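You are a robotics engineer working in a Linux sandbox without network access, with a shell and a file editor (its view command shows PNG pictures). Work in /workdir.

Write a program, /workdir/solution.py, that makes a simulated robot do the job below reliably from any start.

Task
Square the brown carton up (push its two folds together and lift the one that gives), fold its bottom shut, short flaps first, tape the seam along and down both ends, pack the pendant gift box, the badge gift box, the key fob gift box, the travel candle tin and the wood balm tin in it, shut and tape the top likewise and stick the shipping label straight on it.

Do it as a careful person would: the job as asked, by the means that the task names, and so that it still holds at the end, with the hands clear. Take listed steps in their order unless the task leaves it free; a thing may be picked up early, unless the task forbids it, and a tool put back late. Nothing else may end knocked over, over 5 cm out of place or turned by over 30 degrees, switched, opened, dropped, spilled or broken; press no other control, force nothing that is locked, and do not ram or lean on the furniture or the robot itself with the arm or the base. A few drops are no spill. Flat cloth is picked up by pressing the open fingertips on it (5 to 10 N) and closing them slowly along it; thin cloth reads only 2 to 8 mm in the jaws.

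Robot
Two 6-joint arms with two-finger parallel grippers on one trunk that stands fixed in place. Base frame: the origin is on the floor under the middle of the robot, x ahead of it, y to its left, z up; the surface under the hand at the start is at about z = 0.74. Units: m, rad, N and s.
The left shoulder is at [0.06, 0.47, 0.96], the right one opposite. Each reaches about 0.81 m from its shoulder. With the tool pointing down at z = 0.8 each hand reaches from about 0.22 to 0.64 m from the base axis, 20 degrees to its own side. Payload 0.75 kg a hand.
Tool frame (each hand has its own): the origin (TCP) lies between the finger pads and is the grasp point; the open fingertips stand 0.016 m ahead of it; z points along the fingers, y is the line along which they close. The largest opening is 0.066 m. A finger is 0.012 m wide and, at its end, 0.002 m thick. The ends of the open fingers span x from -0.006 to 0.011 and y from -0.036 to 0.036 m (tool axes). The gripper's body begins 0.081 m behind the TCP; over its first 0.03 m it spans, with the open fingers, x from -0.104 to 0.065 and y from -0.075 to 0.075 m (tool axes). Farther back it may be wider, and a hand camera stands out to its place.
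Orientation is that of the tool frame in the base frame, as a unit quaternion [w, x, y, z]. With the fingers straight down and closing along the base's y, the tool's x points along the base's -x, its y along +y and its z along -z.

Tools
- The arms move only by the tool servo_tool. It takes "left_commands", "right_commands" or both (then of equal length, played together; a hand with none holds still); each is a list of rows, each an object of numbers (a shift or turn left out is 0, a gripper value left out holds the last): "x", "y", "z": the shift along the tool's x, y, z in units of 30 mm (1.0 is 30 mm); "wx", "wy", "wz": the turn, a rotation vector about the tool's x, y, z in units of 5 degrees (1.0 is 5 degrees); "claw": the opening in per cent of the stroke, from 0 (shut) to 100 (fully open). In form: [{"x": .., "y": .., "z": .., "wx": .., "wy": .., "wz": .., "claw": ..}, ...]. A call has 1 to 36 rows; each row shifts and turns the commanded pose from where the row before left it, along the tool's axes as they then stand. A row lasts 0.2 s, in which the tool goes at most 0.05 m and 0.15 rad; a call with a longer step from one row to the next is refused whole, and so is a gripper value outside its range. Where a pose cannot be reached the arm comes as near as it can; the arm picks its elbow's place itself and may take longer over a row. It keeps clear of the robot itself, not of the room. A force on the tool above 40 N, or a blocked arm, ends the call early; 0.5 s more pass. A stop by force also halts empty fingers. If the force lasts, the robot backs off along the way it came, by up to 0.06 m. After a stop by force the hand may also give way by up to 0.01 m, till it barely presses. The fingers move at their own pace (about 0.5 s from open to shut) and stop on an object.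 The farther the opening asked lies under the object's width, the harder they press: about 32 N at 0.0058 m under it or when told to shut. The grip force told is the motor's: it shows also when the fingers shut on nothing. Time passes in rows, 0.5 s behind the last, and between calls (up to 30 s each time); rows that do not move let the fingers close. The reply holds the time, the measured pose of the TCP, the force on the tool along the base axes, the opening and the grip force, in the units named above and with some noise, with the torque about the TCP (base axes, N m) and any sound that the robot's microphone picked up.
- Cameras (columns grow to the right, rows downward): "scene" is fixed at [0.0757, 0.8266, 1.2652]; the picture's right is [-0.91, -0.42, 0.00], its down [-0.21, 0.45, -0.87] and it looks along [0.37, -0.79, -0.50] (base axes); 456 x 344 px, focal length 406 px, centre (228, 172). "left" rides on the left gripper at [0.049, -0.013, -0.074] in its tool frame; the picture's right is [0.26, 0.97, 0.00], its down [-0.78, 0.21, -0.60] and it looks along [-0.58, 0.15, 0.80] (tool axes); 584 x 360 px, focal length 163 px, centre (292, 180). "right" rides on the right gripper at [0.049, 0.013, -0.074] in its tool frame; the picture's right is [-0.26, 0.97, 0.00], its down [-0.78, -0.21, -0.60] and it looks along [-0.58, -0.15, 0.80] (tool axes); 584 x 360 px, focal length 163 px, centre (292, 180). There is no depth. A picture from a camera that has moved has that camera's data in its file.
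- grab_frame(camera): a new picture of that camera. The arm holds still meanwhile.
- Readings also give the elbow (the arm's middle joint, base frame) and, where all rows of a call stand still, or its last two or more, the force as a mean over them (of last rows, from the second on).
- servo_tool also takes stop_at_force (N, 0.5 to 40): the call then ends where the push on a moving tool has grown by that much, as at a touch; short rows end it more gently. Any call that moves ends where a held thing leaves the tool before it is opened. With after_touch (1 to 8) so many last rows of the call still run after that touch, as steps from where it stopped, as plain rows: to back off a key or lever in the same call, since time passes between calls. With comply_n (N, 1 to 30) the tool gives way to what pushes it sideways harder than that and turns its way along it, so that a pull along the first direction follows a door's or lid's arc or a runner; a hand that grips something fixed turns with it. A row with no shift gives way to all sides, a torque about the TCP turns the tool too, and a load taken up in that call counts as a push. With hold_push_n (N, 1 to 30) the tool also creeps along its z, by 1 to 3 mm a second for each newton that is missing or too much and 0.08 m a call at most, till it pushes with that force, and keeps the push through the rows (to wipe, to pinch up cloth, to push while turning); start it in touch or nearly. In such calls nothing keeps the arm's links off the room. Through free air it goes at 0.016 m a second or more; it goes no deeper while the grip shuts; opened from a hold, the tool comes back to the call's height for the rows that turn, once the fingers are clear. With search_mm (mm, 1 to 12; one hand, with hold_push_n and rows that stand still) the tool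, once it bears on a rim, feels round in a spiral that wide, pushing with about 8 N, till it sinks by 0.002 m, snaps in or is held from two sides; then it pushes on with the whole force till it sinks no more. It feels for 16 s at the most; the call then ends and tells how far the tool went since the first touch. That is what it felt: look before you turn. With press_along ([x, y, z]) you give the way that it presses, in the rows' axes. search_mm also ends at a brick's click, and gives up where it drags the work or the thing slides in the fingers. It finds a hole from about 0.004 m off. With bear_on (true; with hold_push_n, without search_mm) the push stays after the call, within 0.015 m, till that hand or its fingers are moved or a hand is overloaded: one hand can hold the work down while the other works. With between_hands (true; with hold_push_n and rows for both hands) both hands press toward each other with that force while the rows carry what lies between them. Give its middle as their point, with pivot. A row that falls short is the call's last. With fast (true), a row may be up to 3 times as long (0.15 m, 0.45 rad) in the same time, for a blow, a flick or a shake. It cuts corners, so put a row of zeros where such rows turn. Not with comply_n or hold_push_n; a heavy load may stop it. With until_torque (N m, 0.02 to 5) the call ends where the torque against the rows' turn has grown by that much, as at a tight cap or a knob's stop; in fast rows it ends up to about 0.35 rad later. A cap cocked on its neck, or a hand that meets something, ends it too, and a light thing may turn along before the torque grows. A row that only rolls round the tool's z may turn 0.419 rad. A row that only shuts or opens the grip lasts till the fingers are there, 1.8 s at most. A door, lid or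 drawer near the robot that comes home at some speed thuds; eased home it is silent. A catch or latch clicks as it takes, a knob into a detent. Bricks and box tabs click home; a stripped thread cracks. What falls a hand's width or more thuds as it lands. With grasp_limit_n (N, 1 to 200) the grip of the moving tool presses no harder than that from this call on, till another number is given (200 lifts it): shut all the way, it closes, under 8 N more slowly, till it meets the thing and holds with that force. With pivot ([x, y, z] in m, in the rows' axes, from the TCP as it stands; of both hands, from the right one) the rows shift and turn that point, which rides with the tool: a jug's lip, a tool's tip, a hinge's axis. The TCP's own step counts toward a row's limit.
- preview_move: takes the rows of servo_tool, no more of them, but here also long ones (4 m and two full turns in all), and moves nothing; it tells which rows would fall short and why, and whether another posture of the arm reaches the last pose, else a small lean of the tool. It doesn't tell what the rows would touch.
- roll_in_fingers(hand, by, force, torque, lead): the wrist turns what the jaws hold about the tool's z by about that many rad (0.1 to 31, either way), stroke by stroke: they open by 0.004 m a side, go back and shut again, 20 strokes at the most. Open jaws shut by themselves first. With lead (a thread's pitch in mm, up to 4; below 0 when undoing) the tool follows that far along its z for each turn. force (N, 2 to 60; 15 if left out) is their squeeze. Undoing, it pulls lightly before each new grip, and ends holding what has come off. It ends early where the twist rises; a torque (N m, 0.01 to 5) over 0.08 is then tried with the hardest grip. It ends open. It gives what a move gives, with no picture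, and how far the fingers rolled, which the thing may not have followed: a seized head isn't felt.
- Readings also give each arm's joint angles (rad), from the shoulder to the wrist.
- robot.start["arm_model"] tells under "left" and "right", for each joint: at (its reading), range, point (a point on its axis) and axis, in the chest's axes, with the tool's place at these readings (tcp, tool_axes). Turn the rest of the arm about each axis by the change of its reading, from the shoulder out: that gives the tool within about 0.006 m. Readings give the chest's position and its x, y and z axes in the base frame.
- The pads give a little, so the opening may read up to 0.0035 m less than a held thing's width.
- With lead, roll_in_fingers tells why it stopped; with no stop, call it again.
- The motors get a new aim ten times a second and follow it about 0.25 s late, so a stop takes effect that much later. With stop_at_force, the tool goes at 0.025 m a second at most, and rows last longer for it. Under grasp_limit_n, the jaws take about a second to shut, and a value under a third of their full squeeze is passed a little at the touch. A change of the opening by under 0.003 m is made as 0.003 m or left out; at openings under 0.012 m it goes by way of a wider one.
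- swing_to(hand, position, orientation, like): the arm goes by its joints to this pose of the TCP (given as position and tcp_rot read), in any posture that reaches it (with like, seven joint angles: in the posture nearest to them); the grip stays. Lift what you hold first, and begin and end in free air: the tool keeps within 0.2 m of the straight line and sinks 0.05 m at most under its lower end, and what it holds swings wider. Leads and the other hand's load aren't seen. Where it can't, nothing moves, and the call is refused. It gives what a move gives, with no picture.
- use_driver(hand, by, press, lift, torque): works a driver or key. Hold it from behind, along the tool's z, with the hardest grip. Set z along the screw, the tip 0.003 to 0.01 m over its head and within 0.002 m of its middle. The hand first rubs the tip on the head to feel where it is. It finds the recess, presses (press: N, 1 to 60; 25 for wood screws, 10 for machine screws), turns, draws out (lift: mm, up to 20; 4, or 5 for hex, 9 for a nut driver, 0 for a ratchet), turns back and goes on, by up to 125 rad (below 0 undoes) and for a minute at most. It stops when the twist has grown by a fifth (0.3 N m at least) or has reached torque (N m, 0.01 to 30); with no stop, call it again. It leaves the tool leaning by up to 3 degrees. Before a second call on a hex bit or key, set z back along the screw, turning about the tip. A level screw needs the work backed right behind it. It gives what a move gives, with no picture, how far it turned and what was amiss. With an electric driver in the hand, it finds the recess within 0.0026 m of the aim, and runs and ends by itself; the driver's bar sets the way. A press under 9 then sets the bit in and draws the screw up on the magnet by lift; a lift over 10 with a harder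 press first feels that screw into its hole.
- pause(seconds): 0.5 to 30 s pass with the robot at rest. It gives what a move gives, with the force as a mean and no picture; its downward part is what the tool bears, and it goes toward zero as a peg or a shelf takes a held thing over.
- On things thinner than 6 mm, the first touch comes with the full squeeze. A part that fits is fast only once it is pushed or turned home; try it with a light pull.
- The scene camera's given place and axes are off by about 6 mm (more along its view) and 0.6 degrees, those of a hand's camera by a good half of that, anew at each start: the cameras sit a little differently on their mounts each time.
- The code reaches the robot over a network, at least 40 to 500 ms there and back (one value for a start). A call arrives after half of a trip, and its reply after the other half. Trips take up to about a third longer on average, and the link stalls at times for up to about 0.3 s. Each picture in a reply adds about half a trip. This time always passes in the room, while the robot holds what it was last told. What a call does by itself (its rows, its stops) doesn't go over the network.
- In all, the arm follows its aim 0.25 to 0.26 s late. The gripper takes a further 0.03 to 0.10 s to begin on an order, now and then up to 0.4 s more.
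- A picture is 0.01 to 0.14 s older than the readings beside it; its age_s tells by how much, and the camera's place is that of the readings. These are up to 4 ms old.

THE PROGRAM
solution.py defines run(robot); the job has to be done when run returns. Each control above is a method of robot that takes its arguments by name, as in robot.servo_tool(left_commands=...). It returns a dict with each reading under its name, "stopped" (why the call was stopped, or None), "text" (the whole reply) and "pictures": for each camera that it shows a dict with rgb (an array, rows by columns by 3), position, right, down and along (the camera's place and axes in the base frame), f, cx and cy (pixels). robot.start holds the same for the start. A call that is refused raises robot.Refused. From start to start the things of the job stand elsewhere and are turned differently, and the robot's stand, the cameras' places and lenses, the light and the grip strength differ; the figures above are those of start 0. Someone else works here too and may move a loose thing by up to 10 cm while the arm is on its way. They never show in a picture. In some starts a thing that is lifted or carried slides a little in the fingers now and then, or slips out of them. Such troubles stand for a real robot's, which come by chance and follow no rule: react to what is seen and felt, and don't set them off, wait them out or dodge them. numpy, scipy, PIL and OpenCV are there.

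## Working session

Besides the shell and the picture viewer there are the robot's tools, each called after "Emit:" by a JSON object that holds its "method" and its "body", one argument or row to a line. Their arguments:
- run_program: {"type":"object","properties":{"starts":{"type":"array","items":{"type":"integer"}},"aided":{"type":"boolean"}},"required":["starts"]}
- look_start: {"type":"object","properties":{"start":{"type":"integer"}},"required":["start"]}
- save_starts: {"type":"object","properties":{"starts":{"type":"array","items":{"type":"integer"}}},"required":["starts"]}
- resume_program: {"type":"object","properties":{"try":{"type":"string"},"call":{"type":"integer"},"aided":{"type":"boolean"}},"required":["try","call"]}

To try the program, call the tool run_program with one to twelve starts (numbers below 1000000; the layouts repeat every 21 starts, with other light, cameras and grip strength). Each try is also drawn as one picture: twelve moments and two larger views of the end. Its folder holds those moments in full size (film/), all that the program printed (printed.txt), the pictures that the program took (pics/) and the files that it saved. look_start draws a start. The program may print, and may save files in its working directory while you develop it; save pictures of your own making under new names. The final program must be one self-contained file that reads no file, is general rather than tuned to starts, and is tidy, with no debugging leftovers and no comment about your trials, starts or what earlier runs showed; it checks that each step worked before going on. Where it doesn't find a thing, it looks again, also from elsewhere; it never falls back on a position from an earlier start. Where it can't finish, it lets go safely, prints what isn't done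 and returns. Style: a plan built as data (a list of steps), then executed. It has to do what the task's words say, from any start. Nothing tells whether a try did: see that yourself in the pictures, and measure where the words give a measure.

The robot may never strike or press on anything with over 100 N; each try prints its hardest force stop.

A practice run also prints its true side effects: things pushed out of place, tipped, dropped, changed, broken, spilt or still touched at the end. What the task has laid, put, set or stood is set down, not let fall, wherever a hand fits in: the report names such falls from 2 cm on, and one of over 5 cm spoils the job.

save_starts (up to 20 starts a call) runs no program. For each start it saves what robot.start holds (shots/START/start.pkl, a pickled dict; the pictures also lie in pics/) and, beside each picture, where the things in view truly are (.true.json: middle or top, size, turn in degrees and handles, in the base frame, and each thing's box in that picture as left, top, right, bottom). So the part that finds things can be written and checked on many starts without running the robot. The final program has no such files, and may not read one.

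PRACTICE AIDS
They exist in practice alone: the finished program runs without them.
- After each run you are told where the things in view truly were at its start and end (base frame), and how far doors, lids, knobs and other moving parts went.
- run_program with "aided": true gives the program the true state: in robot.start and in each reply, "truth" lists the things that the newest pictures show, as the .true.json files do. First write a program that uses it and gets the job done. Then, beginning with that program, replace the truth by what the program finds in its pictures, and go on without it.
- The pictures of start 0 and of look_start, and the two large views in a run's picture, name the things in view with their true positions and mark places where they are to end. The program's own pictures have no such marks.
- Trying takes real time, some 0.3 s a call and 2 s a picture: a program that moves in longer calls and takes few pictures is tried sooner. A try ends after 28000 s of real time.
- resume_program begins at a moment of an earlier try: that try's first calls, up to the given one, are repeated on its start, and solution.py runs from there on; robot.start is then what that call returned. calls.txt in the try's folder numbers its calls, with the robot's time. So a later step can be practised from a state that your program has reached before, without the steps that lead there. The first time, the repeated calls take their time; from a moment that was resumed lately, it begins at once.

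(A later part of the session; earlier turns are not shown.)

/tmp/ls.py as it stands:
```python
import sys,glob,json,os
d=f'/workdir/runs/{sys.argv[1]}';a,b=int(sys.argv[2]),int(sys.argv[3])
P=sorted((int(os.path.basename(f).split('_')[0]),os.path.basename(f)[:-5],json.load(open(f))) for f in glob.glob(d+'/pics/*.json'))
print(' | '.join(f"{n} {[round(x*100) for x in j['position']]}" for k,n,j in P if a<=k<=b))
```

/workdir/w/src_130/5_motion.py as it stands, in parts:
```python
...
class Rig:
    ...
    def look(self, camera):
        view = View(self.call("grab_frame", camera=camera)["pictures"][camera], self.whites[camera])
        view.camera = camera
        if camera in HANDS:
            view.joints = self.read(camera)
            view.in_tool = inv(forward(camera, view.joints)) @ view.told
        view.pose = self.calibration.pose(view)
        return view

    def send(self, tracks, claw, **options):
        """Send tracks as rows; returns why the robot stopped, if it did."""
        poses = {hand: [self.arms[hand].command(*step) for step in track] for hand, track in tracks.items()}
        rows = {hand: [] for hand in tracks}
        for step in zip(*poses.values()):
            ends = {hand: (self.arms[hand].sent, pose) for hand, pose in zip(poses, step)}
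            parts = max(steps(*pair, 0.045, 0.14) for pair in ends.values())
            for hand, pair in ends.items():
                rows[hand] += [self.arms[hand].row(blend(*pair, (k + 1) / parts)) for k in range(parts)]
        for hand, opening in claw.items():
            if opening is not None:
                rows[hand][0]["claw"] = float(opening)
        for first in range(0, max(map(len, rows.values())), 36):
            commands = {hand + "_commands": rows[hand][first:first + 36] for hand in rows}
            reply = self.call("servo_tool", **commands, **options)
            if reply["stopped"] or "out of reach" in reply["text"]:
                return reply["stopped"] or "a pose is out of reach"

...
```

Emit:
{"method": "run_program", "body": {
  "starts": [273,274,275,276,279,285,291,294,295,296,297,306]
}}

```text
start 273: the program ran to its end; ended at 1101 s after 770 calls; force stops 0; side effects: none; picture: runs/130_start273/film.png
truly, at the start (base frame, m): brown carton middle [0.369, 0.123, 0.742], turned -97.0 degrees; pendant gift box middle [0.305, 0.301, 0.753], turned -88.0 degrees; brown carton inside top [0.325, 0.128, 0.818], turned -97.0 degrees; badge gift box middle [0.337, 0.39, 0.756], turned -115.0 degrees; key fob gift box middle [0.374, 0.298, 0.751], turned -90.0 degrees; travel candle tin middle [0.453, 0.42, 0.759], turned -74.0 degrees; wood balm tin middle [0.322, -0.409, 0.752], turned -76.0 degrees; shipping label middle [0.559, 0.384, 0.815], turned -76.0 degrees; brown carton back bottom flap middle [0.262, -0.015, 0.751], turned to 0.0 degrees (shut 90.0, open 0.0); brown carton back wall middle [0.35, -0.026, 0.751], turned to 178.0 degrees (shut 90.0, open 0.0); brown carton back top flap middle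 [0.439, -0.037, 0.751], turned to 0.0 degrees (shut 90.0, open 0.0); brown carton front bottom flap middle [0.281, 0.133, 0.742], turned to 0.0 degrees (shut 90.0, open 0.0); brown carton left bottom flap middle [0.289, 0.168, 0.748], turned to 0.0 degrees (shut 90.0, open 0.0); brown carton left wall middle [0.373, 0.157, 0.748], turned to 2.0 degrees (shut 90.0, open 0.0); label feeder middle [0.584, 0.39, 0.777], turned -76.0 degrees; brown carton front top flap middle [0.457, 0.112, 0.742], turned to 0.0 degrees (shut 90.0, open 0.0)
truly, at the end (base frame, m): brown carton middle [0.466, -0.026, 0.792], turned -44.0 degrees; shipping label middle [0.437, -0.059, 0.845], turned -134.0 degrees; red tape gun middle [0.454, -0.279, 0.769], turned 5.0 degrees; label feeder middle [0.584, 0.39, 0.777], turned -76.0 degrees; brown carton back top flap middle [0.391, -0.113, 0.843], turned to 90.4 degrees (shut 90.0, open 0.0); brown carton back wall middle [0.364, -0.141, 0.792], turned to 92.6 degrees (shut 90.0, open 0.0); brown carton right top flap middle [0.467, -0.136, 0.834], turned to 97.8 degrees (shut 90.0, open 0.0); brown carton right wall middle [0.496, -0.161, 0.792], turned to 87.4 degrees (shut 90.0, open 0.0); brown carton front top flap middle [0.44, -0.053, 0.843], turned to 90.5 degrees (shut 90.0, open 0.0); brown carton left top flap middle [0.363, -0.031, 0.834], turned to 97.6 degrees (shut 90.0, open 0.0)
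truly, parts that move: brown carton back bottom flap turns from 90 (shut) to 0 (open) degrees: 0 at the start, 0 to 90.5 on the way, 90 at the end; brown carton back wall turns from 90 (shut) to 0 (open) degrees: 178 at the start, 45 to 178 on the way, 92.6 at the end; brown carton back top flap turns from 90 (shut) to 0 (open) degrees: 0 at the start, -78.2 to 90.5 on the way, 90.4 at the end; brown carton front bottom flap turns from 90 (shut) to 0 (open) degrees: 0 at the start, 0 to 90.5 on the way, 90.2 at the end; brown carton left bottom flap turns from 90 (shut) to 0 (open) degrees: 0 at the start, 0 to 172 on the way, 92.6 at the end; brown carton left wall turns from 90 (shut) to 0 (open) degrees: 2 at the start, 2 to 135 on the way, 87.4 at the end; brown carton front top flap turns from 90 (shut) to 0 (open) degrees: 0 at the start, -75.4 to 90.5 on the way, 90.5 at the end; brown carton left top flap turns from 90 (shut) to 0 (open) degrees: 0 at the start, 0 to 172 on the way, 97.6 at the end
The carton is packed, taped and labelled.

start 274: the program ran to its end; ended at 1066 s after 737 calls; force stops 0; side effects: none; picture: runs/130_start274/film.png
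truly, at the start (base frame, m): brown carton middle [0.396, 0.104, 0.742], turned -77.0 degrees; pendant gift box middle [0.313, 0.293, 0.753], turned -87.0 degrees; brown carton inside top [0.353, 0.094, 0.818], turned -77.0 degrees; badge gift box middle [0.294, 0.399, 0.756], turned -114.0 degrees; key fob gift box middle [0.428, 0.289, 0.751], turned -84.0 degrees; travel candle tin middle [0.387, 0.386, 0.759], turned -90.0 degrees; wood balm tin middle [0.414, -0.441, 0.752], turned -93.0 degrees; shipping label middle [0.516, 0.389, 0.815], turned -98.0 degrees; brown carton back bottom flap middle [0.345, -0.062, 0.751], turned to 0.0 degrees (shut 90.0, open 0.0); label feeder middle [0.542, 0.386, 0.777], turned -98.0 degrees; brown carton right bottom flap middle [0.357, -0.095, 0.744], turned to -0.0 degrees (shut 90.0, open 0.0); brown carton front bottom flap middle [0.31, 0.084, 0.742], turned to 0.0 degrees (shut 90.0, open 0.0); brown carton back wall middle [0.431, -0.041, 0.751], turned to 178.0 degrees (shut 90.0, open 0.0); brown carton left bottom flap middle [0.306, 0.119, 0.748], turned to 0.0 degrees (shut 90.0, open 0.0); brown carton left wall middle [0.388, 0.139, 0.748], turned to 2.0 degrees (shut 90.0, open 0.0); brown carton back top flap middle [0.518, -0.021, 0.751], turned to 0.0 degrees (shut 90.0, open 0.0)
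truly, at the end (base frame, m): brown carton middle [0.457, -0.024, 0.792], turned -43.0 degrees; shipping label middle [0.428, -0.062, 0.845], turned -132.0 degrees; red tape gun middle [0.447, -0.279, 0.769], turned 6.0 degrees; label feeder middle [0.542, 0.386, 0.777], turned -98.0 degrees; brown carton back wall middle [0.357, -0.14, 0.792], turned to 92.5 degrees (shut 90.0, open 0.0); brown carton back top flap middle [0.383, -0.112, 0.843], turned to 90.3 degrees (shut 90.0, open 0.0); brown carton right wall middle [0.489, -0.158, 0.792], turned to 87.5 degrees (shut 90.0, open 0.0); brown carton front top flap middle [0.431, -0.051, 0.843], turned to 90.5 degrees (shut 90.0, open 0.0); brown carton left top flap middle [0.354, -0.03, 0.835], turned to 97.0 degrees (shut 90.0, open 0.0)
truly, parts that move: brown carton back bottom flap turns from 90 (shut) to 0 (open) degrees: 0 at the start, 0 to 90.5 on the way, 90 at the end; brown carton right bottom flap turns from 90 (shut) to 0 (open) degrees: -0 at the start, -0 to 172 on the way, 92 at the end; brown carton front bottom flap turns from 90 (shut) to 0 (open) degrees: 0 at the start, 0 to 90.5 on the way, 90.2 at the end; brown carton back wall turns from 90 (shut) to 0 (open) degrees: 178 at the start, 45 to 178 on the way, 92.5 at the end; brown carton left bottom flap turns from 90 (shut) to 0 (open) degrees: 0 at the start, 0 to 172 on the way, 92.2 at the end; brown carton left wall turns from 90 (shut) to 0 (open) degrees: 2 at the start, 2 to 135 on the way, 87.5 at the end; brown carton back top flap turns from 90 (shut) to 0 (open) degrees: 0 at the start, -79.7 to 90.5 on the way, 90.3 at the end; brown carton left top flap turns from 90 (shut) to 0 (open) degrees: 0 at the start, 0 to 172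 on the way, 97 at the end
The carton is packed, taped and labelled.

start 275: the program ran to its end; ended at 1271 s after 787 calls; force stops 0; side effects: none; picture: runs/130_start275/film.png
truly, at the start (base frame, m): brown carton middle [0.48, 0.103, 0.742], turned -115.0 degrees; pendant gift box middle [0.355, 0.309, 0.753], turned -100.0 degrees; brown carton inside top [0.44, 0.122, 0.818], turned -115.0 degrees; badge gift box middle [0.441, 0.414, 0.756], turned -115.0 degrees; key fob gift box middle [0.484, 0.3, 0.751], turned -106.0 degrees; travel candle tin middle [0.577, 0.385, 0.759], turned -77.0 degrees; wood balm tin middle [0.595, -0.412, 0.752], turned -123.0 degrees; shipping label middle [0.675, 0.254, 0.815], turned -87.0 degrees; brown carton back bottom flap middle [0.336, 0.005, 0.751], turned to 0.0 degrees (shut 90.0, open 0.0); brown carton left bottom flap middle [0.419, 0.171, 0.748], turned to 0.0 degrees (shut 90.0, open 0.0); brown carton back wall middle [0.416, -0.033, 0.751], turned to 178.0 degrees (shut 90.0, open 0.0); brown carton front bottom flap middle [0.4, 0.141, 0.742], turned to 0.0 degrees (shut 90.0, open 0.0); brown carton left wall middle [0.496, 0.135, 0.748], turned to 2.0 degrees (shut 90.0, open 0.0); brown carton back top flap middle [0.496, -0.071, 0.751], turned to 0.0 degrees (shut 90.0, open 0.0); brown carton left top flap middle [0.572, 0.098, 0.748], turned to 0.0 degrees (shut 90.0, open 0.0); label feeder middle [0.701, 0.255, 0.777], turned -87.0 degrees
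truly, at the end (base frame, m): brown carton middle [0.456, -0.029, 0.792], turned -43.0 degrees; shipping label middle [0.427, -0.067, 0.845], turned -132.0 degrees; red tape gun middle [0.496, -0.291, 0.769], turned 6.0 degrees; brown carton back top flap middle [0.382, -0.118, 0.843], turned to 90.3 degrees (shut 90.0, open 0.0); brown carton back wall middle [0.356, -0.146, 0.792], turned to 92.6 degrees (shut 90.0, open 0.0); brown carton right wall middle [0.488, -0.163, 0.792], turned to 87.4 degrees (shut 90.0, open 0.0); brown carton front top flap middle [0.43, -0.057, 0.843], turned to 90.5 degrees (shut 90.0, open 0.0); brown carton left top flap middle [0.353, -0.036, 0.834], turned to 98.1 degrees (shut 90.0, open 0.0)
truly, parts that move: brown carton back bottom flap turns from 90 (shut) to 0 (open) degrees: 0 at the start, 0 to 90.5 on the way, 90 at the end; brown carton left bottom flap turns from 90 (shut) to 0 (open) degrees: 0 at the start, 0 to 172 on the way, 94 at the end; brown carton back wall turns from 90 (shut) to 0 (open) degrees: 178 at the start, 45 to 178 on the way, 92.6 at the end; brown carton front bottom flap turns from 90 (shut) to 0 (open) degrees: 0 at the start, 0 to 90.5 on the way, 90.1 at the end; brown carton left wall turns from 90 (shut) to 0 (open) degrees: 2 at the start, 2 to 135 on the way, 87.4 at the end; brown carton back top flap turns from 90 (shut) to 0 (open) degrees: 0 at the start, -80.5 to 90.5 on the way, 90.3 at the end; brown carton left top flap turns from 90 (shut) to 0 (open) degrees: 0 at the start, 0 to 172 on the way, 98.1 at the end; brown carton front top flap turns from 90 (shut) to 0 (open) degrees: 0 at the start, -77.1 to 90.5 on the way, 90.5 at the end
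Attempt 1 to pack the travel candle tin ended early: the travel candle tin has slipped from the hand.
The carton is packed, taped and labelled.

start 276: the program ran to its end; ended at 1130 s after 772 calls; force stops 0; side effects: none; picture: runs/130_start276/film.png
truly, at the start (base frame, m): brown carton middle [0.391, 0.121, 0.742], turned -74.0 degrees; pendant gift box middle [0.346, 0.309, 0.753], turned -72.0 degrees; brown carton inside top [0.349, 0.109, 0.818], turned -74.0 degrees; badge gift box middle [0.292, 0.403, 0.756], turned -103.0 degrees; key fob gift box middle [0.441, 0.336, 0.751], turned -98.0 degrees; travel candle tin middle [0.418, 0.423, 0.759], turned -100.0 degrees; wood balm tin middle [0.551, -0.4, 0.752], turned -93.0 degrees; shipping label middle [0.555, 0.34, 0.815], turned -60.0 degrees; brown carton back bottom flap middle [0.348, -0.047, 0.751], turned to 0.0 degrees (shut 90.0, open 0.0); brown carton front bottom flap middle [0.306, 0.097, 0.742], turned to 0.0 degrees (shut 90.0, open 0.0); brown carton left bottom flap middle [0.3, 0.131, 0.748], turned to 0.0 degrees (shut 90.0, open 0.0); brown carton back wall middle [0.433, -0.023, 0.751], turned to 178.0 degrees (shut 90.0, open 0.0); brown carton left wall middle [0.382, 0.155, 0.748], turned to 2.0 degrees (shut 90.0, open 0.0); brown carton back top flap middle [0.518, 0.002, 0.751], turned to 0.0 degrees (shut 90.0, open 0.0); brown carton left top flap middle [0.463, 0.179, 0.748], turned to 0.0 degrees (shut 90.0, open 0.0); label feeder middle [0.577, 0.353, 0.777], turned -60.0 degrees
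truly, at the end (base frame, m): brown carton middle [0.46, -0.026, 0.792], turned -44.0 degrees; shipping label middle [0.432, -0.059, 0.845], turned -133.0 degrees; red tape gun middle [0.454, -0.281, 0.769], turned 6.0 degrees; label feeder middle [0.577, 0.353, 0.777], turned -60.0 degrees; brown carton back top flap middle [0.385, -0.114, 0.843], turned to 90.3 degrees (shut 90.0, open 0.0); brown carton back wall middle [0.359, -0.141, 0.792], turned to 92.4 degrees (shut 90.0, open 0.0); brown carton right top flap middle [0.462, -0.136, 0.835], turned to 96.7 degrees (shut 90.0, open 0.0); brown carton right wall middle [0.49, -0.161, 0.792], turned to 87.6 degrees (shut 90.0, open 0.0); brown carton front top flap middle [0.434, -0.054, 0.843], turned to 90.5 degrees (shut 90.0, open 0.0); brown carton left top flap middle [0.357, -0.031, 0.834], turned to 97.5 degrees (shut 90.0, open 0.0)
truly, parts that move: brown carton back bottom flap turns from 90 (shut) to 0 (open) degrees: 0 at the start, 0 to 90.5 on the way, 90.2 at the end; brown carton front bottom flap turns from 90 (shut) to 0 (open) degrees: 0 at the start, 0 to 90.5 on the way, 90.2 at the end; brown carton left bottom flap turns from 90 (shut) to 0 (open) degrees: 0 at the start, 0 to 172 on the way, 92.4 at the end; brown carton back wall turns from 90 (shut) to 0 (open) degrees: 178 at the start, 45 to 178 on the way, 92.4 at the end; brown carton left wall turns from 90 (shut) to 0 (open) degrees: 2 at the start, 2 to 135 on the way, 87.6 at the end; brown carton back top flap turns from 90 (shut) to 0 (open) degrees: 0 at the start, -81.4 to 90.5 on the way, 90.3 at the end; brown carton left top flap turns from 90 (shut) to 0 (open) degrees: 0 at the start, 0 to 172 on the way, 97.5 at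 the end; brown carton front top flap turns from 90 (shut) to 0 (open) degrees: 0 at the start, -75.5 to 90.5 on the way, 90.5 at the end
Attempt 1 to pack the badge gift box ended early: the badge gift box has been moved.
The carton is packed, taped and labelled.

start 279: the program ran to its end; ended at 1150 s after 794 calls; force stops 0; side effects: none; picture: runs/130_start279/film.png
truly, at the start (base frame, m): brown carton middle [0.425, 0.105, 0.742], turned -90.0 degrees; pendant gift box middle [0.31, 0.295, 0.753], turned -86.0 degrees; brown carton inside top [0.38, 0.105, 0.818], turned -90.0 degrees; badge gift box middle [0.315, 0.39, 0.756], turned -96.0 degrees; key fob gift box middle [0.395, 0.3, 0.751], turned -93.0 degrees; travel candle tin middle [0.405, 0.4, 0.759], turned -90.0 degrees; wood balm tin middle [0.435, -0.39, 0.752], turned -90.0 degrees; shipping label middle [0.54, 0.34, 0.815], turned -90.0 degrees; brown carton back bottom flap middle [0.336, -0.045, 0.751], turned to 0.0 degrees (shut 90.0, open 0.0); brown carton back wall middle [0.425, -0.045, 0.751], turned to 178.0 degrees (shut 90.0, open 0.0); brown carton left bottom flap middle [0.34, 0.14, 0.748], turned to 0.0 degrees (shut 90.0, open 0.0); label feeder middle [0.566, 0.34, 0.777], turned -90.0 degrees; brown carton front bottom flap middle [0.336, 0.105, 0.742], turned to 0.0 degrees (shut 90.0, open 0.0); brown carton left wall middle [0.425, 0.14, 0.748], turned to 2.0 degrees (shut 90.0, open 0.0); brown carton back top flap middle [0.514, -0.045, 0.751], turned to 0.0 degrees (shut 90.0, open 0.0); brown carton left top flap middle [0.51, 0.14, 0.748], turned to 0.0 degrees (shut 90.0, open 0.0)
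truly, at the end (base frame, m): brown carton middle [0.456, -0.032, 0.792], turned -44.0 degrees; shipping label middle [0.427, -0.072, 0.845], turned -134.0 degrees; red tape gun middle [0.459, -0.277, 0.769], turned 6.0 degrees; label feeder middle [0.566, 0.34, 0.777], turned -90.0 degrees; brown carton back top flap middle [0.381, -0.12, 0.843], turned to 90.3 degrees (shut 90.0, open 0.0); brown carton back wall middle [0.354, -0.147, 0.792], turned to 92.6 degrees (shut 90.0, open 0.0); brown carton right wall middle [0.486, -0.167, 0.792], turned to 87.4 degrees (shut 90.0, open 0.0); brown carton front top flap middle [0.429, -0.059, 0.843], turned to 90.5 degrees (shut 90.0, open 0.0); brown carton left top flap middle [0.353, -0.037, 0.834], turned to 97.7 degrees (shut 90.0, open 0.0)
truly, parts that move: brown carton back bottom flap turns from 90 (shut) to 0 (open) degrees: 0 at the start, 0 to 90.5 on the way, 90.3 at the end; brown carton back wall turns from 90 (shut) to 0 (open) degrees: 178 at the start, 45 to 178 on the way, 92.6 at the end; brown carton left bottom flap turns from 90 (shut) to 0 (open) degrees: 0 at the start, 0 to 172 on the way, 94.4 at the end; brown carton front bottom flap turns from 90 (shut) to 0 (open) degrees: 0 at the start, 0 to 90.5 on the way, 90.2 at the end; brown carton left wall turns from 90 (shut) to 0 (open) degrees: 2 at the start, 2 to 135 on the way, 87.4 at the end; brown carton back top flap turns from 90 (shut) to 0 (open) degrees: 0 at the start, -78.2 to 90.5 on the way, 90.3 at the end; brown carton left top flap turns from 90 (shut) to 0 (open) degrees: 0 at the start, 0 to 172 on the way, 97.7 at the end; brown carton front top flap turns from 90 (shut) to 0 (open) degrees: 0 at the start, -75.7 to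 90.5 on the way, 90.5 at the end
The carton is packed, taped and labelled.

start 285: the program ran to its end; ended at 1117 s after 778 calls; force stops 0; side effects: none; picture: runs/130_start285/film.png
truly, at the start (base frame, m): brown carton middle [0.425, 0.105, 0.742], turned -90.0 degrees; pendant gift box middle [0.31, 0.295, 0.753], turned -86.0 degrees; brown carton inside top [0.38, 0.105, 0.818], turned -90.0 degrees; badge gift box middle [0.315, 0.39, 0.756], turned -96.0 degrees; key fob gift box middle [0.395, 0.3, 0.751], turned -93.0 degrees; travel candle tin middle [0.405, 0.4, 0.759], turned -90.0 degrees; wood balm tin middle [0.435, -0.39, 0.752], turned -90.0 degrees; shipping label middle [0.54, 0.34, 0.815], turned -90.0 degrees; brown carton back bottom flap middle [0.336, -0.045, 0.751], turned to 0.0 degrees (shut 90.0, open 0.0); brown carton front bottom flap middle [0.336, 0.105, 0.742], turned to 0.0 degrees (shut 90.0, open 0.0); brown carton left bottom flap middle [0.34, 0.14, 0.748], turned to 0.0 degrees (shut 90.0, open 0.0); brown carton back wall middle [0.425, -0.045, 0.751], turned to 178.0 degrees (shut 90.0, open 0.0); brown carton left wall middle [0.425, 0.14, 0.748], turned to 2.0 degrees (shut 90.0, open 0.0); label feeder middle [0.566, 0.34, 0.777], turned -90.0 degrees; brown carton back top flap middle [0.514, -0.045, 0.751], turned to 0.0 degrees (shut 90.0, open 0.0); brown carton front top flap middle [0.514, 0.105, 0.742], turned to 0.0 degrees (shut 90.0, open 0.0)
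truly, at the end (base frame, m): brown carton middle [0.448, -0.026, 0.792], turned -42.0 degrees; shipping label middle [0.42, -0.06, 0.845], turned -130.0 degrees; red tape gun middle [0.456, -0.279, 0.769], turned 5.0 degrees; brown carton back top flap middle [0.376, -0.116, 0.843], turned to 90.3 degrees (shut 90.0, open 0.0); label feeder middle [0.566, 0.34, 0.777], turned -90.0 degrees; brown carton back wall middle [0.35, -0.144, 0.792], turned to 92.4 degrees (shut 90.0, open 0.0); brown carton right wall middle [0.482, -0.16, 0.792], turned to 87.6 degrees (shut 90.0, open 0.0); brown carton front top flap middle [0.423, -0.054, 0.843], turned to 90.5 degrees (shut 90.0, open 0.0); brown carton left top flap middle [0.345, -0.035, 0.834], turned to 97.0 degrees (shut 90.0, open 0.0)
truly, parts that move: brown carton back bottom flap turns from 90 (shut) to 0 (open) degrees: 0 at the start, 0 to 90.8 on the way, 90.4 at the end; brown carton front bottom flap turns from 90 (shut) to 0 (open) degrees: 0 at the start, 0 to 90.8 on the way, 90.3 at the end; brown carton left bottom flap turns from 90 (shut) to 0 (open) degrees: 0 at the start, 0 to 172 on the way, 93.4 at the end; brown carton back wall turns from 90 (shut) to 0 (open) degrees: 178 at the start, 45 to 178 on the way, 92.4 at the end; brown carton left wall turns from 90 (shut) to 0 (open) degrees: 2 at the start, 2 to 135 on the way, 87.6 at the end; brown carton back top flap turns from 90 (shut) to 0 (open) degrees: 0 at the start, -78.1 to 90.5 on the way, 90.3 at the end; brown carton front top flap turns from 90 (shut) to 0 (open) degrees: 0 at the start, -81.3 to 90.5 on the way, 90.5 at the end; brown carton left top flap turns from 90 (shut) to 0 (open) degrees: 0 at the start, 0 to 172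 on the way, 97 at the end
The carton is packed, taped and labelled.

start 291: the program ran to its end; ended at 1027 s after 742 calls; force stops 0; side effects: none; picture: runs/130_start291/film.png
truly, at the start (base frame, m): brown carton middle [0.425, 0.105, 0.742], turned -90.0 degrees; pendant gift box middle [0.31, 0.295, 0.753], turned -86.0 degrees; brown carton inside top [0.38, 0.105, 0.818], turned -90.0 degrees; badge gift box middle [0.315, 0.39, 0.756], turned -96.0 degrees; key fob gift box middle [0.395, 0.3, 0.751], turned -93.0 degrees; travel candle tin middle [0.405, 0.4, 0.759], turned -90.0 degrees; wood balm tin middle [0.435, -0.39, 0.752], turned -90.0 degrees; shipping label middle [0.54, 0.34, 0.815], turned -90.0 degrees; brown carton back bottom flap middle [0.336, -0.045, 0.751], turned to 0.0 degrees (shut 90.0, open 0.0); brown carton front bottom flap middle [0.336, 0.105, 0.742], turned to 0.0 degrees (shut 90.0, open 0.0); brown carton back wall middle [0.425, -0.045, 0.751], turned to 178.0 degrees (shut 90.0, open 0.0); brown carton left bottom flap middle [0.34, 0.14, 0.748], turned to 0.0 degrees (shut 90.0, open 0.0); brown carton left wall middle [0.425, 0.14, 0.748], turned to 2.0 degrees (shut 90.0, open 0.0); brown carton back top flap middle [0.514, -0.045, 0.751], turned to 0.0 degrees (shut 90.0, open 0.0); brown carton front top flap middle [0.514, 0.105, 0.742], turned to 0.0 degrees (shut 90.0, open 0.0); label feeder middle [0.566, 0.34, 0.777], turned -90.0 degrees
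truly, at the end (base frame, m): brown carton middle [0.45, -0.02, 0.792], turned -43.0 degrees; key fob gift box middle [0.385, -0.101, 0.787], turned 47.0 degrees; wood balm tin middle [0.386, -0.094, 0.81], turned -12.0 degrees; shipping label middle [0.54, 0.34, 0.815], turned -90.0 degrees; label feeder middle [0.566, 0.34, 0.777], turned -90.0 degrees; brown carton back top flap middle [0.372, -0.115, 0.866], turned to 53.4 degrees (shut 90.0, open 0.0); brown carton back wall middle [0.351, -0.137, 0.792], turned to 92.6 degrees (shut 90.0, open 0.0); brown carton right top flap middle [0.454, -0.13, 0.834], turned to 97.2 degrees (shut 90.0, open 0.0); brown carton right wall middle [0.483, -0.154, 0.792], turned to 87.4 degrees (shut 90.0, open 0.0); brown carton right bottom flap middle [0.454, -0.13, 0.748], turned to 93.9 degrees (shut 90.0, open 0.0); brown carton front top flap middle [0.429, -0.043, 0.866], turned to 53.4 degrees (shut 90.0, open 0.0); red tape gun middle [0.571, -0.141, 0.769], turned -107.0 degrees; brown carton left top flap middle [0.347, -0.027, 0.834], turned to 98.5 degrees (shut 90.0, open 0.0)
truly, parts that move: brown carton back bottom flap turns from 90 (shut) to 0 (open) degrees: 0 at the start, 0 to 90.5 on the way, 90.3 at the end; brown carton front bottom flap turns from 90 (shut) to 0 (open) degrees: 0 at the start, 0 to 90.5 on the way, 90 at the end; brown carton back wall turns from 90 (shut) to 0 (open) degrees: 178 at the start, 45 to 178 on the way, 92.6 at the end; brown carton left bottom flap turns from 90 (shut) to 0 (open) degrees: 0 at the start, 0 to 172 on the way, 92.5 at the end; brown carton left wall turns from 90 (shut) to 0 (open) degrees: 2 at the start, 2 to 135 on the way, 87.4 at the end; brown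 carton back top flap turns from 90 (shut) to 0 (open) degrees: 0 at the start, -80.1 to 90.5 on the way, 53.4 at the end; brown carton front top flap turns from 90 (shut) to 0 (open) degrees: 0 at the start, -76.1 to 90.5 on the way, 53.4 at the end; brown carton left top flap turns from 90 (shut) to 0 (open) degrees: 0 at the start, 0 to 172 on the way, 98.5 at the end
Attempt 1 to tape the top ended early: stopped in row 11 (right hand): the held thing left the tool; the commanded pose is now the measured one.
Attempt 2 to tape the top ended early: the right arm cannot reach [ 0.56 -0.1   0.85].
Attempt 3 to tape the top ended early: the right arm cannot reach [ 0.56 -0.1   0.85].
Attempt 4 to tape the top ended early: the right arm cannot reach [ 0.56 -0.1   0.85].
Attempt 5 to tape the top ended early: the right arm cannot reach [ 0.56 -0.1   0.85].
Not done: tape the top; lay the label on; press the label down

start 294: the program ran to its end; ended at 1114 s after 776 calls; force stops 0; side effects: none; picture: runs/130_start294/film.png
truly, at the start (base frame, m): brown carton middle [0.369, 0.123, 0.742], turned -97.0 degrees; pendant gift box middle [0.305, 0.301, 0.753], turned -88.0 degrees; brown carton inside top [0.325, 0.128, 0.818], turned -97.0 degrees; badge gift box middle [0.337, 0.39, 0.756], turned -115.0 degrees; key fob gift box middle [0.374, 0.298, 0.751], turned -90.0 degrees; travel candle tin middle [0.453, 0.42, 0.759], turned -74.0 degrees; wood balm tin middle [0.322, -0.409, 0.752], turned -76.0 degrees; shipping label middle [0.559, 0.384, 0.815], turned -76.0 degrees; brown carton back bottom flap middle [0.262, -0.015, 0.751], turned to 0.0 degrees (shut 90.0, open 0.0); brown carton back wall middle [0.35, -0.026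, 0.751], turned to 178.0 degrees (shut 90.0, open 0.0); brown carton front bottom flap middle [0.281, 0.133, 0.742], turned to 0.0 degrees (shut 90.0, open 0.0); brown carton left bottom flap middle [0.289, 0.168, 0.748], turned to 0.0 degrees (shut 90.0, open 0.0); brown carton left wall middle [0.373, 0.157, 0.748], turned to 2.0 degrees (shut 90.0, open 0.0); brown carton back top flap middle [0.439, -0.037, 0.751], turned to 0.0 degrees (shut 90.0, open 0.0); brown carton front top flap middle [0.457, 0.112, 0.742], turned to 0.0 degrees (shut 90.0, open 0.0); brown carton left top flap middle [0.457, 0.147, 0.748], turned to 0.0 degrees (shut 90.0, open 0.0)
truly, at the end (base frame, m): brown carton middle [0.461, -0.027, 0.792], turned -43.0 degrees; shipping label middle [0.433, -0.062, 0.845], turned -133.0 degrees; red tape gun middle [0.463, -0.281, 0.769], turned 5.0 degrees; brown carton back top flap middle [0.386, -0.115, 0.843], turned to 90.3 degrees (shut 90.0, open 0.0); label feeder middle [0.584, 0.39, 0.777], turned -76.0 degrees; brown carton back wall middle [0.36, -0.143, 0.792], turned to 92.5 degrees (shut 90.0, open 0.0); brown carton right top flap middle [0.463, -0.136, 0.836], turned to 94.6 degrees (shut 90.0, open 0.0); brown carton right wall middle [0.492, -0.161, 0.792], turned to 87.5 degrees (shut 90.0, open 0.0); brown carton front top flap middle [0.435, -0.054, 0.843], turned to 90.4 degrees (shut 90.0, open 0.0); brown carton left top flap middle [0.358, -0.033, 0.835], turned to 96.0 degrees (shut 90.0, open 0.0)
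truly, parts that move: brown carton back bottom flap turns from 90 (shut) to 0 (open) degrees: 0 at the start, 0 to 90.5 on the way, 90.3 at the end; brown carton back wall turns from 90 (shut) to 0 (open) degrees: 178 at the start, 45 to 178 on the way, 92.5 at the end; brown carton front bottom flap turns from 90 (shut) to 0 (open) degrees: 0 at the start, 0 to 90.5 on the way, 90.2 at the end; brown carton left bottom flap turns from 90 (shut) to 0 (open) degrees: 0 at the start, 0 to 172 on the way, 92.3 at the end; brown carton left wall turns from 90 (shut) to 0 (open) degrees: 2 at the start, 2 to 135 on the way, 87.5 at the end; brown carton back top flap turns from 90 (shut) to 0 (open) degrees: 0 at the start, -79.4 to 90.5 on the way, 90.3 at the end; brown carton front top flap turns from 90 (shut) to 0 (open) degrees: 0 at the start, -75.5 to 90.5 on the way, 90.4 at the end; brown carton left top flap turns from 90 (shut) to 0 (open) degrees: 0 at the start, 0 to 172 on the way, 96 at the end
The carton is packed, taped and labelled.

start 295: the program ran to its end; ended at 1292 s after 789 calls; force stops 0; side effects: none; picture: runs/130_start295/film.png
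truly, at the start (base frame, m): brown carton middle [0.396, 0.104, 0.742], turned -77.0 degrees; pendant gift box middle [0.313, 0.293, 0.753], turned -87.0 degrees; brown carton inside top [0.353, 0.094, 0.818], turned -77.0 degrees; badge gift box middle [0.294, 0.399, 0.756], turned -114.0 degrees; key fob gift box middle [0.428, 0.289, 0.751], turned -84.0 degrees; travel candle tin middle [0.387, 0.386, 0.759], turned -90.0 degrees; wood balm tin middle [0.414, -0.441, 0.752], turned -93.0 degrees; shipping label middle [0.516, 0.389, 0.815], turned -98.0 degrees; label feeder middle [0.542, 0.386, 0.777], turned -98.0 degrees; brown carton back bottom flap middle [0.345, -0.062, 0.751], turned to 0.0 degrees (shut 90.0, open 0.0); brown carton front bottom flap middle [0.31, 0.084, 0.742], turned to 0.0 degrees (shut 90.0, open 0.0); brown carton left bottom flap middle [0.306, 0.119, 0.748], turned to 0.0 degrees (shut 90.0, open 0.0); brown carton left top flap middle [0.471, 0.158, 0.748], turned to 0.0 degrees (shut 90.0, open 0.0); brown carton back wall middle [0.431, -0.041, 0.751], turned to 178.0 degrees (shut 90.0, open 0.0); brown carton left wall middle [0.388, 0.139, 0.748], turned to 2.0 degrees (shut 90.0, open 0.0); brown carton front top flap middle [0.483, 0.125, 0.742], turned to 0.0 degrees (shut 90.0, open 0.0)
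truly, at the end (base frame, m): brown carton middle [0.454, -0.024, 0.792], turned -44.0 degrees; shipping label middle [0.425, -0.061, 0.845], turned -133.0 degrees; label feeder middle [0.542, 0.386, 0.777], turned -98.0 degrees; red tape gun middle [0.468, -0.274, 0.769], turned 8.0 degrees; brown carton back top flap middle [0.38, -0.112, 0.843], turned to 90.3 degrees (shut 90.0, open 0.0); brown carton back wall middle [0.353, -0.139, 0.792], turned to 92.5 degrees (shut 90.0, open 0.0); brown carton right wall middle [0.485, -0.159, 0.792], turned to 87.5 degrees (shut 90.0, open 0.0); brown carton front top flap middle [0.428, -0.051, 0.843], turned to 90.4 degrees (shut 90.0, open 0.0); brown carton left top flap middle [0.351, -0.03, 0.835], turned to 95.9 degrees (shut 90.0, open 0.0)
truly, parts that move: brown carton back bottom flap turns from 90 (shut) to 0 (open) degrees: 0 at the start, 0 to 90.5 on the way, 90.3 at the end; brown carton front bottom flap turns from 90 (shut) to 0 (open) degrees: 0 at the start, 0 to 90.5 on the way, 90.2 at the end; brown carton left bottom flap turns from 90 (shut) to 0 (open) degrees: 0 at the start, 0 to 172 on the way, 93.7 at the end; brown carton left top flap turns from 90 (shut) to 0 (open) degrees: 0 at the start, 0 to 172 on the way, 95.9 at the end; brown carton back wall turns from 90 (shut) to 0 (open) degrees: 178 at the start, 45 to 178 on the way, 92.5 at the end; brown carton left wall turns from 90 (shut) to 0 (open) degrees: 2 at the start, 2 to 135 on the way, 87.5 at the end; brown carton front top flap turns from 90 (shut) to 0 (open) degrees: 0 at the start, -79.2 to 90.5 on the way, 90.4 at the end; brown carton back top flap turns from 90 (shut) to 0 (open) degrees: 0 at the start, -81 to 90.5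 on the way, 90.3 at the end
The carton is packed, taped and labelled.

start 296: the program ran to its end; ended at 1234 s after 842 calls; force stops 0; side effects: none; picture: runs/130_start296/film.png
truly, at the start (base frame, m): brown carton middle [0.48, 0.103, 0.742], turned -115.0 degrees; pendant gift box middle [0.355, 0.309, 0.753], turned -100.0 degrees; brown carton inside top [0.44, 0.122, 0.818], turned -115.0 degrees; badge gift box middle [0.441, 0.414, 0.756], turned -115.0 degrees; key fob gift box middle [0.484, 0.3, 0.751], turned -106.0 degrees; travel candle tin middle [0.577, 0.385, 0.759], turned -77.0 degrees; wood balm tin middle [0.595, -0.412, 0.752], turned -123.0 degrees; shipping label middle [0.675, 0.254, 0.815], turned -87.0 degrees; brown carton back bottom flap middle [0.336, 0.005, 0.751], turned to 0.0 degrees (shut 90.0, open 0.0); brown carton right bottom flap middle [0.324, -0.028, 0.744], turned to -0.0 degrees (shut 90.0, open 0.0); brown carton back wall middle [0.416, -0.033, 0.751], turned to 178.0 degrees (shut 90.0, open 0.0); brown carton back top flap middle [0.496, -0.071, 0.751], turned to 0.0 degrees (shut 90.0, open 0.0); brown carton front bottom flap middle [0.4, 0.141, 0.742], turned to 0.0 degrees (shut 90.0, open 0.0); brown carton left bottom flap middle [0.419, 0.171, 0.748], turned to 0.0 degrees (shut 90.0, open 0.0); brown carton left wall middle [0.496, 0.135, 0.748], turned to 2.0 degrees (shut 90.0, open 0.0); brown carton front top flap middle [0.561, 0.065, 0.742], turned to 0.0 degrees (shut 90.0, open 0.0)
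truly, at the end (base frame, m): brown carton middle [0.457, -0.026, 0.792], turned -43.0 degrees; shipping label middle [0.431, -0.064, 0.845], turned -132.0 degrees; red tape gun middle [0.51, -0.275, 0.769], turned 7.0 degrees; brown carton back wall middle [0.357, -0.142, 0.792], turned to 92.6 degrees (shut 90.0, open 0.0); brown carton back top flap middle [0.383, -0.115, 0.843], turned to 90.3 degrees (shut 90.0, open 0.0); brown carton right wall middle [0.488, -0.161, 0.792], turned to 87.4 degrees (shut 90.0, open 0.0); brown carton front top flap middle [0.431, -0.054, 0.843], turned to 90.4 degrees (shut 90.0, open 0.0); brown carton left top flap middle [0.354, -0.033, 0.836], turned to 94.9 degrees (shut 90.0, open 0.0)
truly, parts that move: brown carton back bottom flap turns from 90 (shut) to 0 (open) degrees: 0 at the start, 0 to 90.5 on the way, 90 at the end; brown carton right bottom flap turns from 90 (shut) to 0 (open) degrees: -0 at the start, -0 to 172 on the way, 92.8 at the end; brown carton back wall turns from 90 (shut) to 0 (open) degrees: 178 at the start, 45 to 178 on the way, 92.6 at the end; brown carton back top flap turns from 90 (shut) to 0 (open) degrees: 0 at the start, -80 to 90.5 on the way, 90.3 at the end; brown carton front bottom flap turns from 90 (shut) to 0 (open) degrees: 0 at the start, 0 to 90.5 on the way, 90 at the end; brown carton left bottom flap turns from 90 (shut) to 0 (open) degrees: 0 at the start, 0 to 172 on the way, 92.1 at the end; brown carton left wall turns from 90 (shut) to 0 (open) degrees: 2 at the start, 2 to 135 on the way, 87.4 at the end; brown carton front top flap turns from 90 (shut) to 0 (open) degrees: 0 at the start, -76.4 to 90.5 on the way, 90.4 at the end
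The carton is packed, taped and labelled.

start 297: the program ran to its end; ended at 1363 s after 1015 calls; force stops 0; side effects: none; picture: runs/130_start297/film.png
truly, at the start (base frame, m): brown carton middle [0.391, 0.121, 0.742], turned -74.0 degrees; pendant gift box middle [0.346, 0.309, 0.753], turned -72.0 degrees; brown carton inside top [0.349, 0.109, 0.818], turned -74.0 degrees; badge gift box middle [0.292, 0.403, 0.756], turned -103.0 degrees; key fob gift box middle [0.441, 0.336, 0.751], turned -98.0 degrees; travel candle tin middle [0.418, 0.423, 0.759], turned -100.0 degrees; wood balm tin middle [0.551, -0.4, 0.752], turned -93.0 degrees; shipping label middle [0.555, 0.34, 0.815], turned -60.0 degrees; brown carton back bottom flap middle [0.348, -0.047, 0.751], turned to 0.0 degrees (shut 90.0, open 0.0); brown carton front bottom flap middle [0.306, 0.097, 0.742], turned to 0.0 degrees (shut 90.0, open 0.0); brown carton left bottom flap middle [0.3, 0.131, 0.748], turned to 0.0 degrees (shut 90.0, open 0.0); brown carton back wall middle [0.433, -0.023, 0.751], turned to 178.0 degrees (shut 90.0, open 0.0); brown carton left wall middle [0.382, 0.155, 0.748], turned to 2.0 degrees (shut 90.0, open 0.0); brown carton back top flap middle [0.518, 0.002, 0.751], turned to 0.0 degrees (shut 90.0, open 0.0); label feeder middle [0.577, 0.353, 0.777], turned -60.0 degrees; brown carton front top flap middle [0.477, 0.146, 0.742], turned to 0.0 degrees (shut 90.0, open 0.0)
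truly, at the end (base frame, m): brown carton middle [0.461, -0.025, 0.792], turned -43.0 degrees; shipping label middle [0.431, -0.058, 0.845], turned -133.0 degrees; red tape gun middle [0.458, -0.281, 0.769], turned 5.0 degrees; label feeder middle [0.577, 0.353, 0.777], turned -60.0 degrees; brown carton back wall middle [0.361, -0.141, 0.792], turned to 92.6 degrees (shut 90.0, open 0.0); brown carton back top flap middle [0.387, -0.113, 0.843], turned to 90.3 degrees (shut 90.0, open 0.0); brown carton right wall middle [0.492, -0.159, 0.792], turned to 87.4 degrees (shut 90.0, open 0.0); brown carton front top flap middle [0.435, -0.052, 0.843], turned to 90.4 degrees (shut 90.0, open 0.0); brown carton left top flap middle [0.358, -0.031, 0.835], turned to 95.7 degrees (shut 90.0, open 0.0)
truly, parts that move: brown carton back bottom flap turns from 90 (shut) to 0 (open) degrees: 0 at the start, 0 to 90.5 on the way, 90.3 at the end; brown carton front bottom flap turns from 90 (shut) to 0 (open) degrees: 0 at the start, 0 to 90.5 on the way, 90.1 at the end; brown carton left bottom flap turns from 90 (shut) to 0 (open) degrees: 0 at the start, 0 to 172 on the way, 91.9 at the end; brown carton back wall turns from 90 (shut) to 0 (open) degrees: 178 at the start, 45 to 178 on the way, 92.6 at the end; brown carton left wall turns from 90 (shut) to 0 (open) degrees: 2 at the start, 2 to 135 on the way, 87.4 at the end; brown carton back top flap turns from 90 (shut) to 0 (open) degrees: 0 at the start, -79.1 to 90.6 on the way, 90.3 at the end; brown carton front top flap turns from 90 (shut) to 0 (open) degrees: 0 at the start, -76 to 90.5 on the way, 90.4 at the end; brown carton left top flap turns from 90 (shut) to 0 (open) degrees: 0 at the start, 0 to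 172 on the way, 95.7 at the end
Attempt 1 to tape the top ended early: the tape does not stick all the way.
The carton is packed, taped and labelled.

start 306: the program ran to its end; ended at 1158 s after 824 calls; force stops 0; side effects: none; picture: runs/130_start306/film.png
truly, at the start (base frame, m): brown carton middle [0.425, 0.105, 0.742], turned -90.0 degrees; pendant gift box middle [0.31, 0.295, 0.753], turned -86.0 degrees; brown carton inside top [0.38, 0.105, 0.818], turned -90.0 degrees; badge gift box middle [0.315, 0.39, 0.756], turned -96.0 degrees; key fob gift box middle [0.395, 0.3, 0.751], turned -93.0 degrees; travel candle tin middle [0.405, 0.4, 0.759], turned -90.0 degrees; wood balm tin middle [0.435, -0.39, 0.752], turned -90.0 degrees; shipping label middle [0.54, 0.34, 0.815], turned -90.0 degrees; brown carton back bottom flap middle [0.336, -0.045, 0.751], turned to 0.0 degrees (shut 90.0, open 0.0); brown carton front bottom flap middle [0.336, 0.105, 0.742], turned to 0.0 degrees (shut 90.0, open 0.0); brown carton left bottom flap middle [0.34, 0.14, 0.748], turned to 0.0 degrees (shut 90.0, open 0.0); brown carton back wall middle [0.425, -0.045, 0.751], turned to 178.0 degrees (shut 90.0, open 0.0); label feeder middle [0.566, 0.34, 0.777], turned -90.0 degrees; brown carton left wall middle [0.425, 0.14, 0.748], turned to 2.0 degrees (shut 90.0, open 0.0); brown carton back top flap middle [0.514, -0.045, 0.751], turned to 0.0 degrees (shut 90.0, open 0.0); brown carton front top flap middle [0.514, 0.105, 0.742], turned to 0.0 degrees (shut 90.0, open 0.0)
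truly, at the end (base frame, m): brown carton middle [0.455, -0.024, 0.792], turned -43.0 degrees; shipping label middle [0.428, -0.06, 0.845], turned -131.0 degrees; red tape gun middle [0.455, -0.283, 0.769], turned 4.0 degrees; label feeder middle [0.566, 0.34, 0.777], turned -90.0 degrees; brown carton back top flap middle [0.382, -0.113, 0.843], turned to 90.4 degrees (shut 90.0, open 0.0); brown carton back wall middle [0.356, -0.141, 0.792], turned to 92.5 degrees (shut 90.0, open 0.0); brown carton right wall middle [0.488, -0.159, 0.792], turned to 87.5 degrees (shut 90.0, open 0.0); brown carton front top flap middle [0.429, -0.052, 0.843], turned to 90.5 degrees (shut 90.0, open 0.0); brown carton left top flap middle [0.352, -0.032, 0.835], turned to 96.9 degrees (shut 90.0, open 0.0)
truly, parts that move: brown carton back bottom flap turns from 90 (shut) to 0 (open) degrees: 0 at the start, 0 to 90.6 on the way, 90.3 at the end; brown carton front bottom flap turns from 90 (shut) to 0 (open) degrees: 0 at the start, 0 to 90.5 on the way, 90.2 at the end; brown carton left bottom flap turns from 90 (shut) to 0 (open) degrees: 0 at the start, 0 to 172 on the way, 94.6 at the end; brown carton back wall turns from 90 (shut) to 0 (open) degrees: 178 at the start, 45 to 178 on the way, 92.5 at the end; brown carton left wall turns from 90 (shut) to 0 (open) degrees: 2 at the start, 2 to 135 on the way, 87.5 at the end; brown carton back top flap turns from 90 (shut) to 0 (open) degrees: 0 at the start, -80.4 to 90.6 on the way, 90.4 at the end; brown carton front top flap turns from 90 (shut) to 0 (open) degrees: 0 at the start, -79.3 to 90.5 on the way, 90.5 at the end; brown carton left top flap turns from 90 (shut) to 0 (open) degrees: 0 at the start, 0 to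 172 on the way, 96.9 at the end
The carton is packed, taped and labelled.
```

View /workdir/runs/130_start291/film.png

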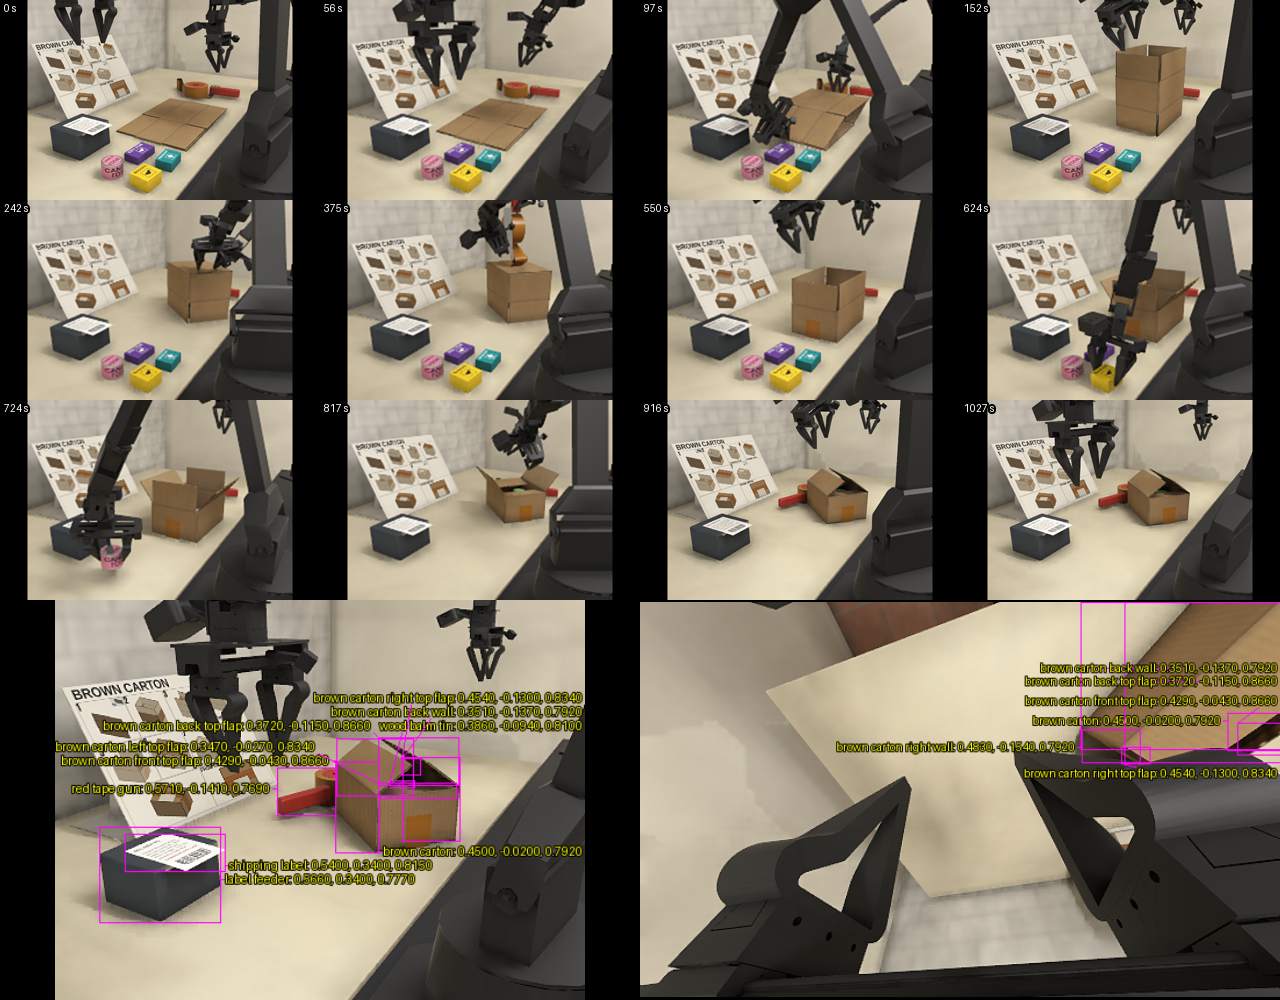

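```bash
cd /workdir; OMP_NUM_THREADS=1 python3 w/strips.py 130; python3 /tmp/ls.py 130_start291 590 760; sed -n '575,680p' runs/130_start291/calls.txt | sed 's/ s / /; s/servo_tool/S/; s/grab_frame/G/' | tr '\n' '|'
```

```text
273 Blast 69/0.55/0.95 | Bfirst 59/0.24/0.96 | Tlast 79/0.43/0.91 | Tfirst 79/0.27/0.94
274 Blast 67/0.48/0.91 | Bfirst 59/0.23/0.91 | Tlast 79/0.44/0.95 | Tfirst 79/0.24/0.89
275 Blast 68/0.63/0.95 | Bfirst 59/0.26/0.97 | Tlast 79/0.51/0.97 | Tfirst 79/0.25/0.96
276 Blast 67/0.56/0.94 | Bfirst 59/0.27/0.95 | Tlast 79/0.46/0.97 | Tfirst 79/0.28/0.96
279 Blast 67/0.48/0.97 | Bfirst 59/0.25/0.93 | Tlast 79/0.45/0.97 | Tfirst 79/0.25/0.92
285 Blast 68/0.48/0.94 | Bfirst 58/0.24/0.91 | Tlast 79/0.44/0.97 | Tfirst 79/0.25/0.90
291 Blast 67/0.44/0.90 | Bfirst 59/0.24/0.93
294 Blast 67/0.58/0.95 | Bfirst 59/0.25/0.94 | Tlast 79/0.47/0.96 | Tfirst 79/0.26/0.94
295 Blast 68/0.53/0.94 | Bfirst 59/0.24/0.91 | Tlast 79/0.46/0.97 | Tfirst 79/0.25/0.92
296 Blast 68/0.64/0.96 | Bfirst 59/0.24/0.91 | Tlast 79/0.52/0.93 | Tfirst 79/0.20/0.83
297 Blast 66/0.53/0.93 | Bfirst 59/0.24/0.92 | Tlast 79/0.45/0.97 | Tfirst 48/0.08/0.27 | Tlast 79/0.45/0.99 | Tfirst 47/0.07/0.24 | Tlast 79/0.44/0.98 | Tfirst 79/0.25/0.87
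306 Blast 66/0.49/0.98 | Bfirst 59/0.25/0.92 | Tlast 79/0.44/0.94 | Tfirst 79/0.26/0.89
591_left [28, 41, 107] | 592_right [32, -3, 100] | 593_scene [2, 82, 111] | 600_right [33, -2, 94] | 620_left [31, 18, 112] | 621_right [31, -27, 112] | 622_scene [2, 82, 111] | 661_left [30, 18, 112] | 662_right [31, -27, 112] | 663_scene [2, 82, 111] | 671_right [40, -30, 95] | 677_right [41, -30, 85] | 680_right [48, -39, 99] | 699_left [30, 17, 112] | 700_right [31, -28, 112] | 701_scene [2, 82, 111] | 709_right [41, -30, 94] | 711_right [28, -41, 107] | 714_right [41, -33, 112] | 729_left [30, 18, 112] | 730_right [31, -28, 111] | 731_scene [2, 82, 111] | 749_left [31, 18, 112] | 750_right [31, -27, 112] | 751_scene [2, 82, 111]
575 819.6 G|576 819.8 G|577 819.9 G|578 823.1 S|579 824.1 S|580 824.9 S|581 825.8 S|582 826.6 S|583 827.6 S|584 828.6 S|585 829.4 S|586 830.2 S|587 831.2 S|588 832.0 S|589 833.0 S|590 834.5 S|591 835.3 S|592 836.4 S|593 837.2 S|594 838.2 S|595 839.2 S|596 840.2 S|597 841.2 S|598 842.2 S|599 843.2 S|600 844.8 S|601 845.6 S|602 846.5 S|603 847.5 S|604 848.3 S|605 849.3 S|606 850.3 S|607 851.3 S|608 852.4 S|609 853.5 S|610 854.3 S|611 855.1 S|612 856.1 S|613 857.5 S|614 859.9 S|615 862.5 S|616 862.6 G|617 862.8 G|618 863.0 G|619 865.8 S|620 867.0 S|621 867.8 S|622 868.6 S|623 869.4 S|624 871.8 S|625 878.8 S|626 878.9 G|627 880.6 S|628 881.4 S|629 882.8 S|630 883.6 S|631 884.6 S|632 884.7 G|633 892.1 S|634 893.3 S|635 893.4 G|636 896.6 S|637 897.5 swing_to|638 898.3 swing_to|639 899.1 S|640 899.9 swing_to|641 900.9 S|642 901.7 S|643 902.9 S|644 904.1 S|645 905.3 S|646 906.4 S|647 908.2 swing_to|648 909.0 swing_to|649 910.3 S|650 911.3 S|651 913.6 swing_to|652 916.0 S|653 916.1 G|654 916.3 G|655 916.5 G|656 919.1 S|657 920.1 S|658 920.9 S|659 921.7 S|660 922.5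 S|661 924.9 S|662 932.2 S|663 932.3 G|664 939.5 S|665 939.6 G|666 940.5 S|667 942.6 S|668 942.7 G|669 944.6 S|670 945.8 swing_to|671 946.8 S|672 947.6 S|673 948.8 S|674 950.0 S|675 951.2 S|676 952.2 S|677 954.1 swing_to|678 954.9 swing_to|679 955.7 S|680 956.5 S|
```

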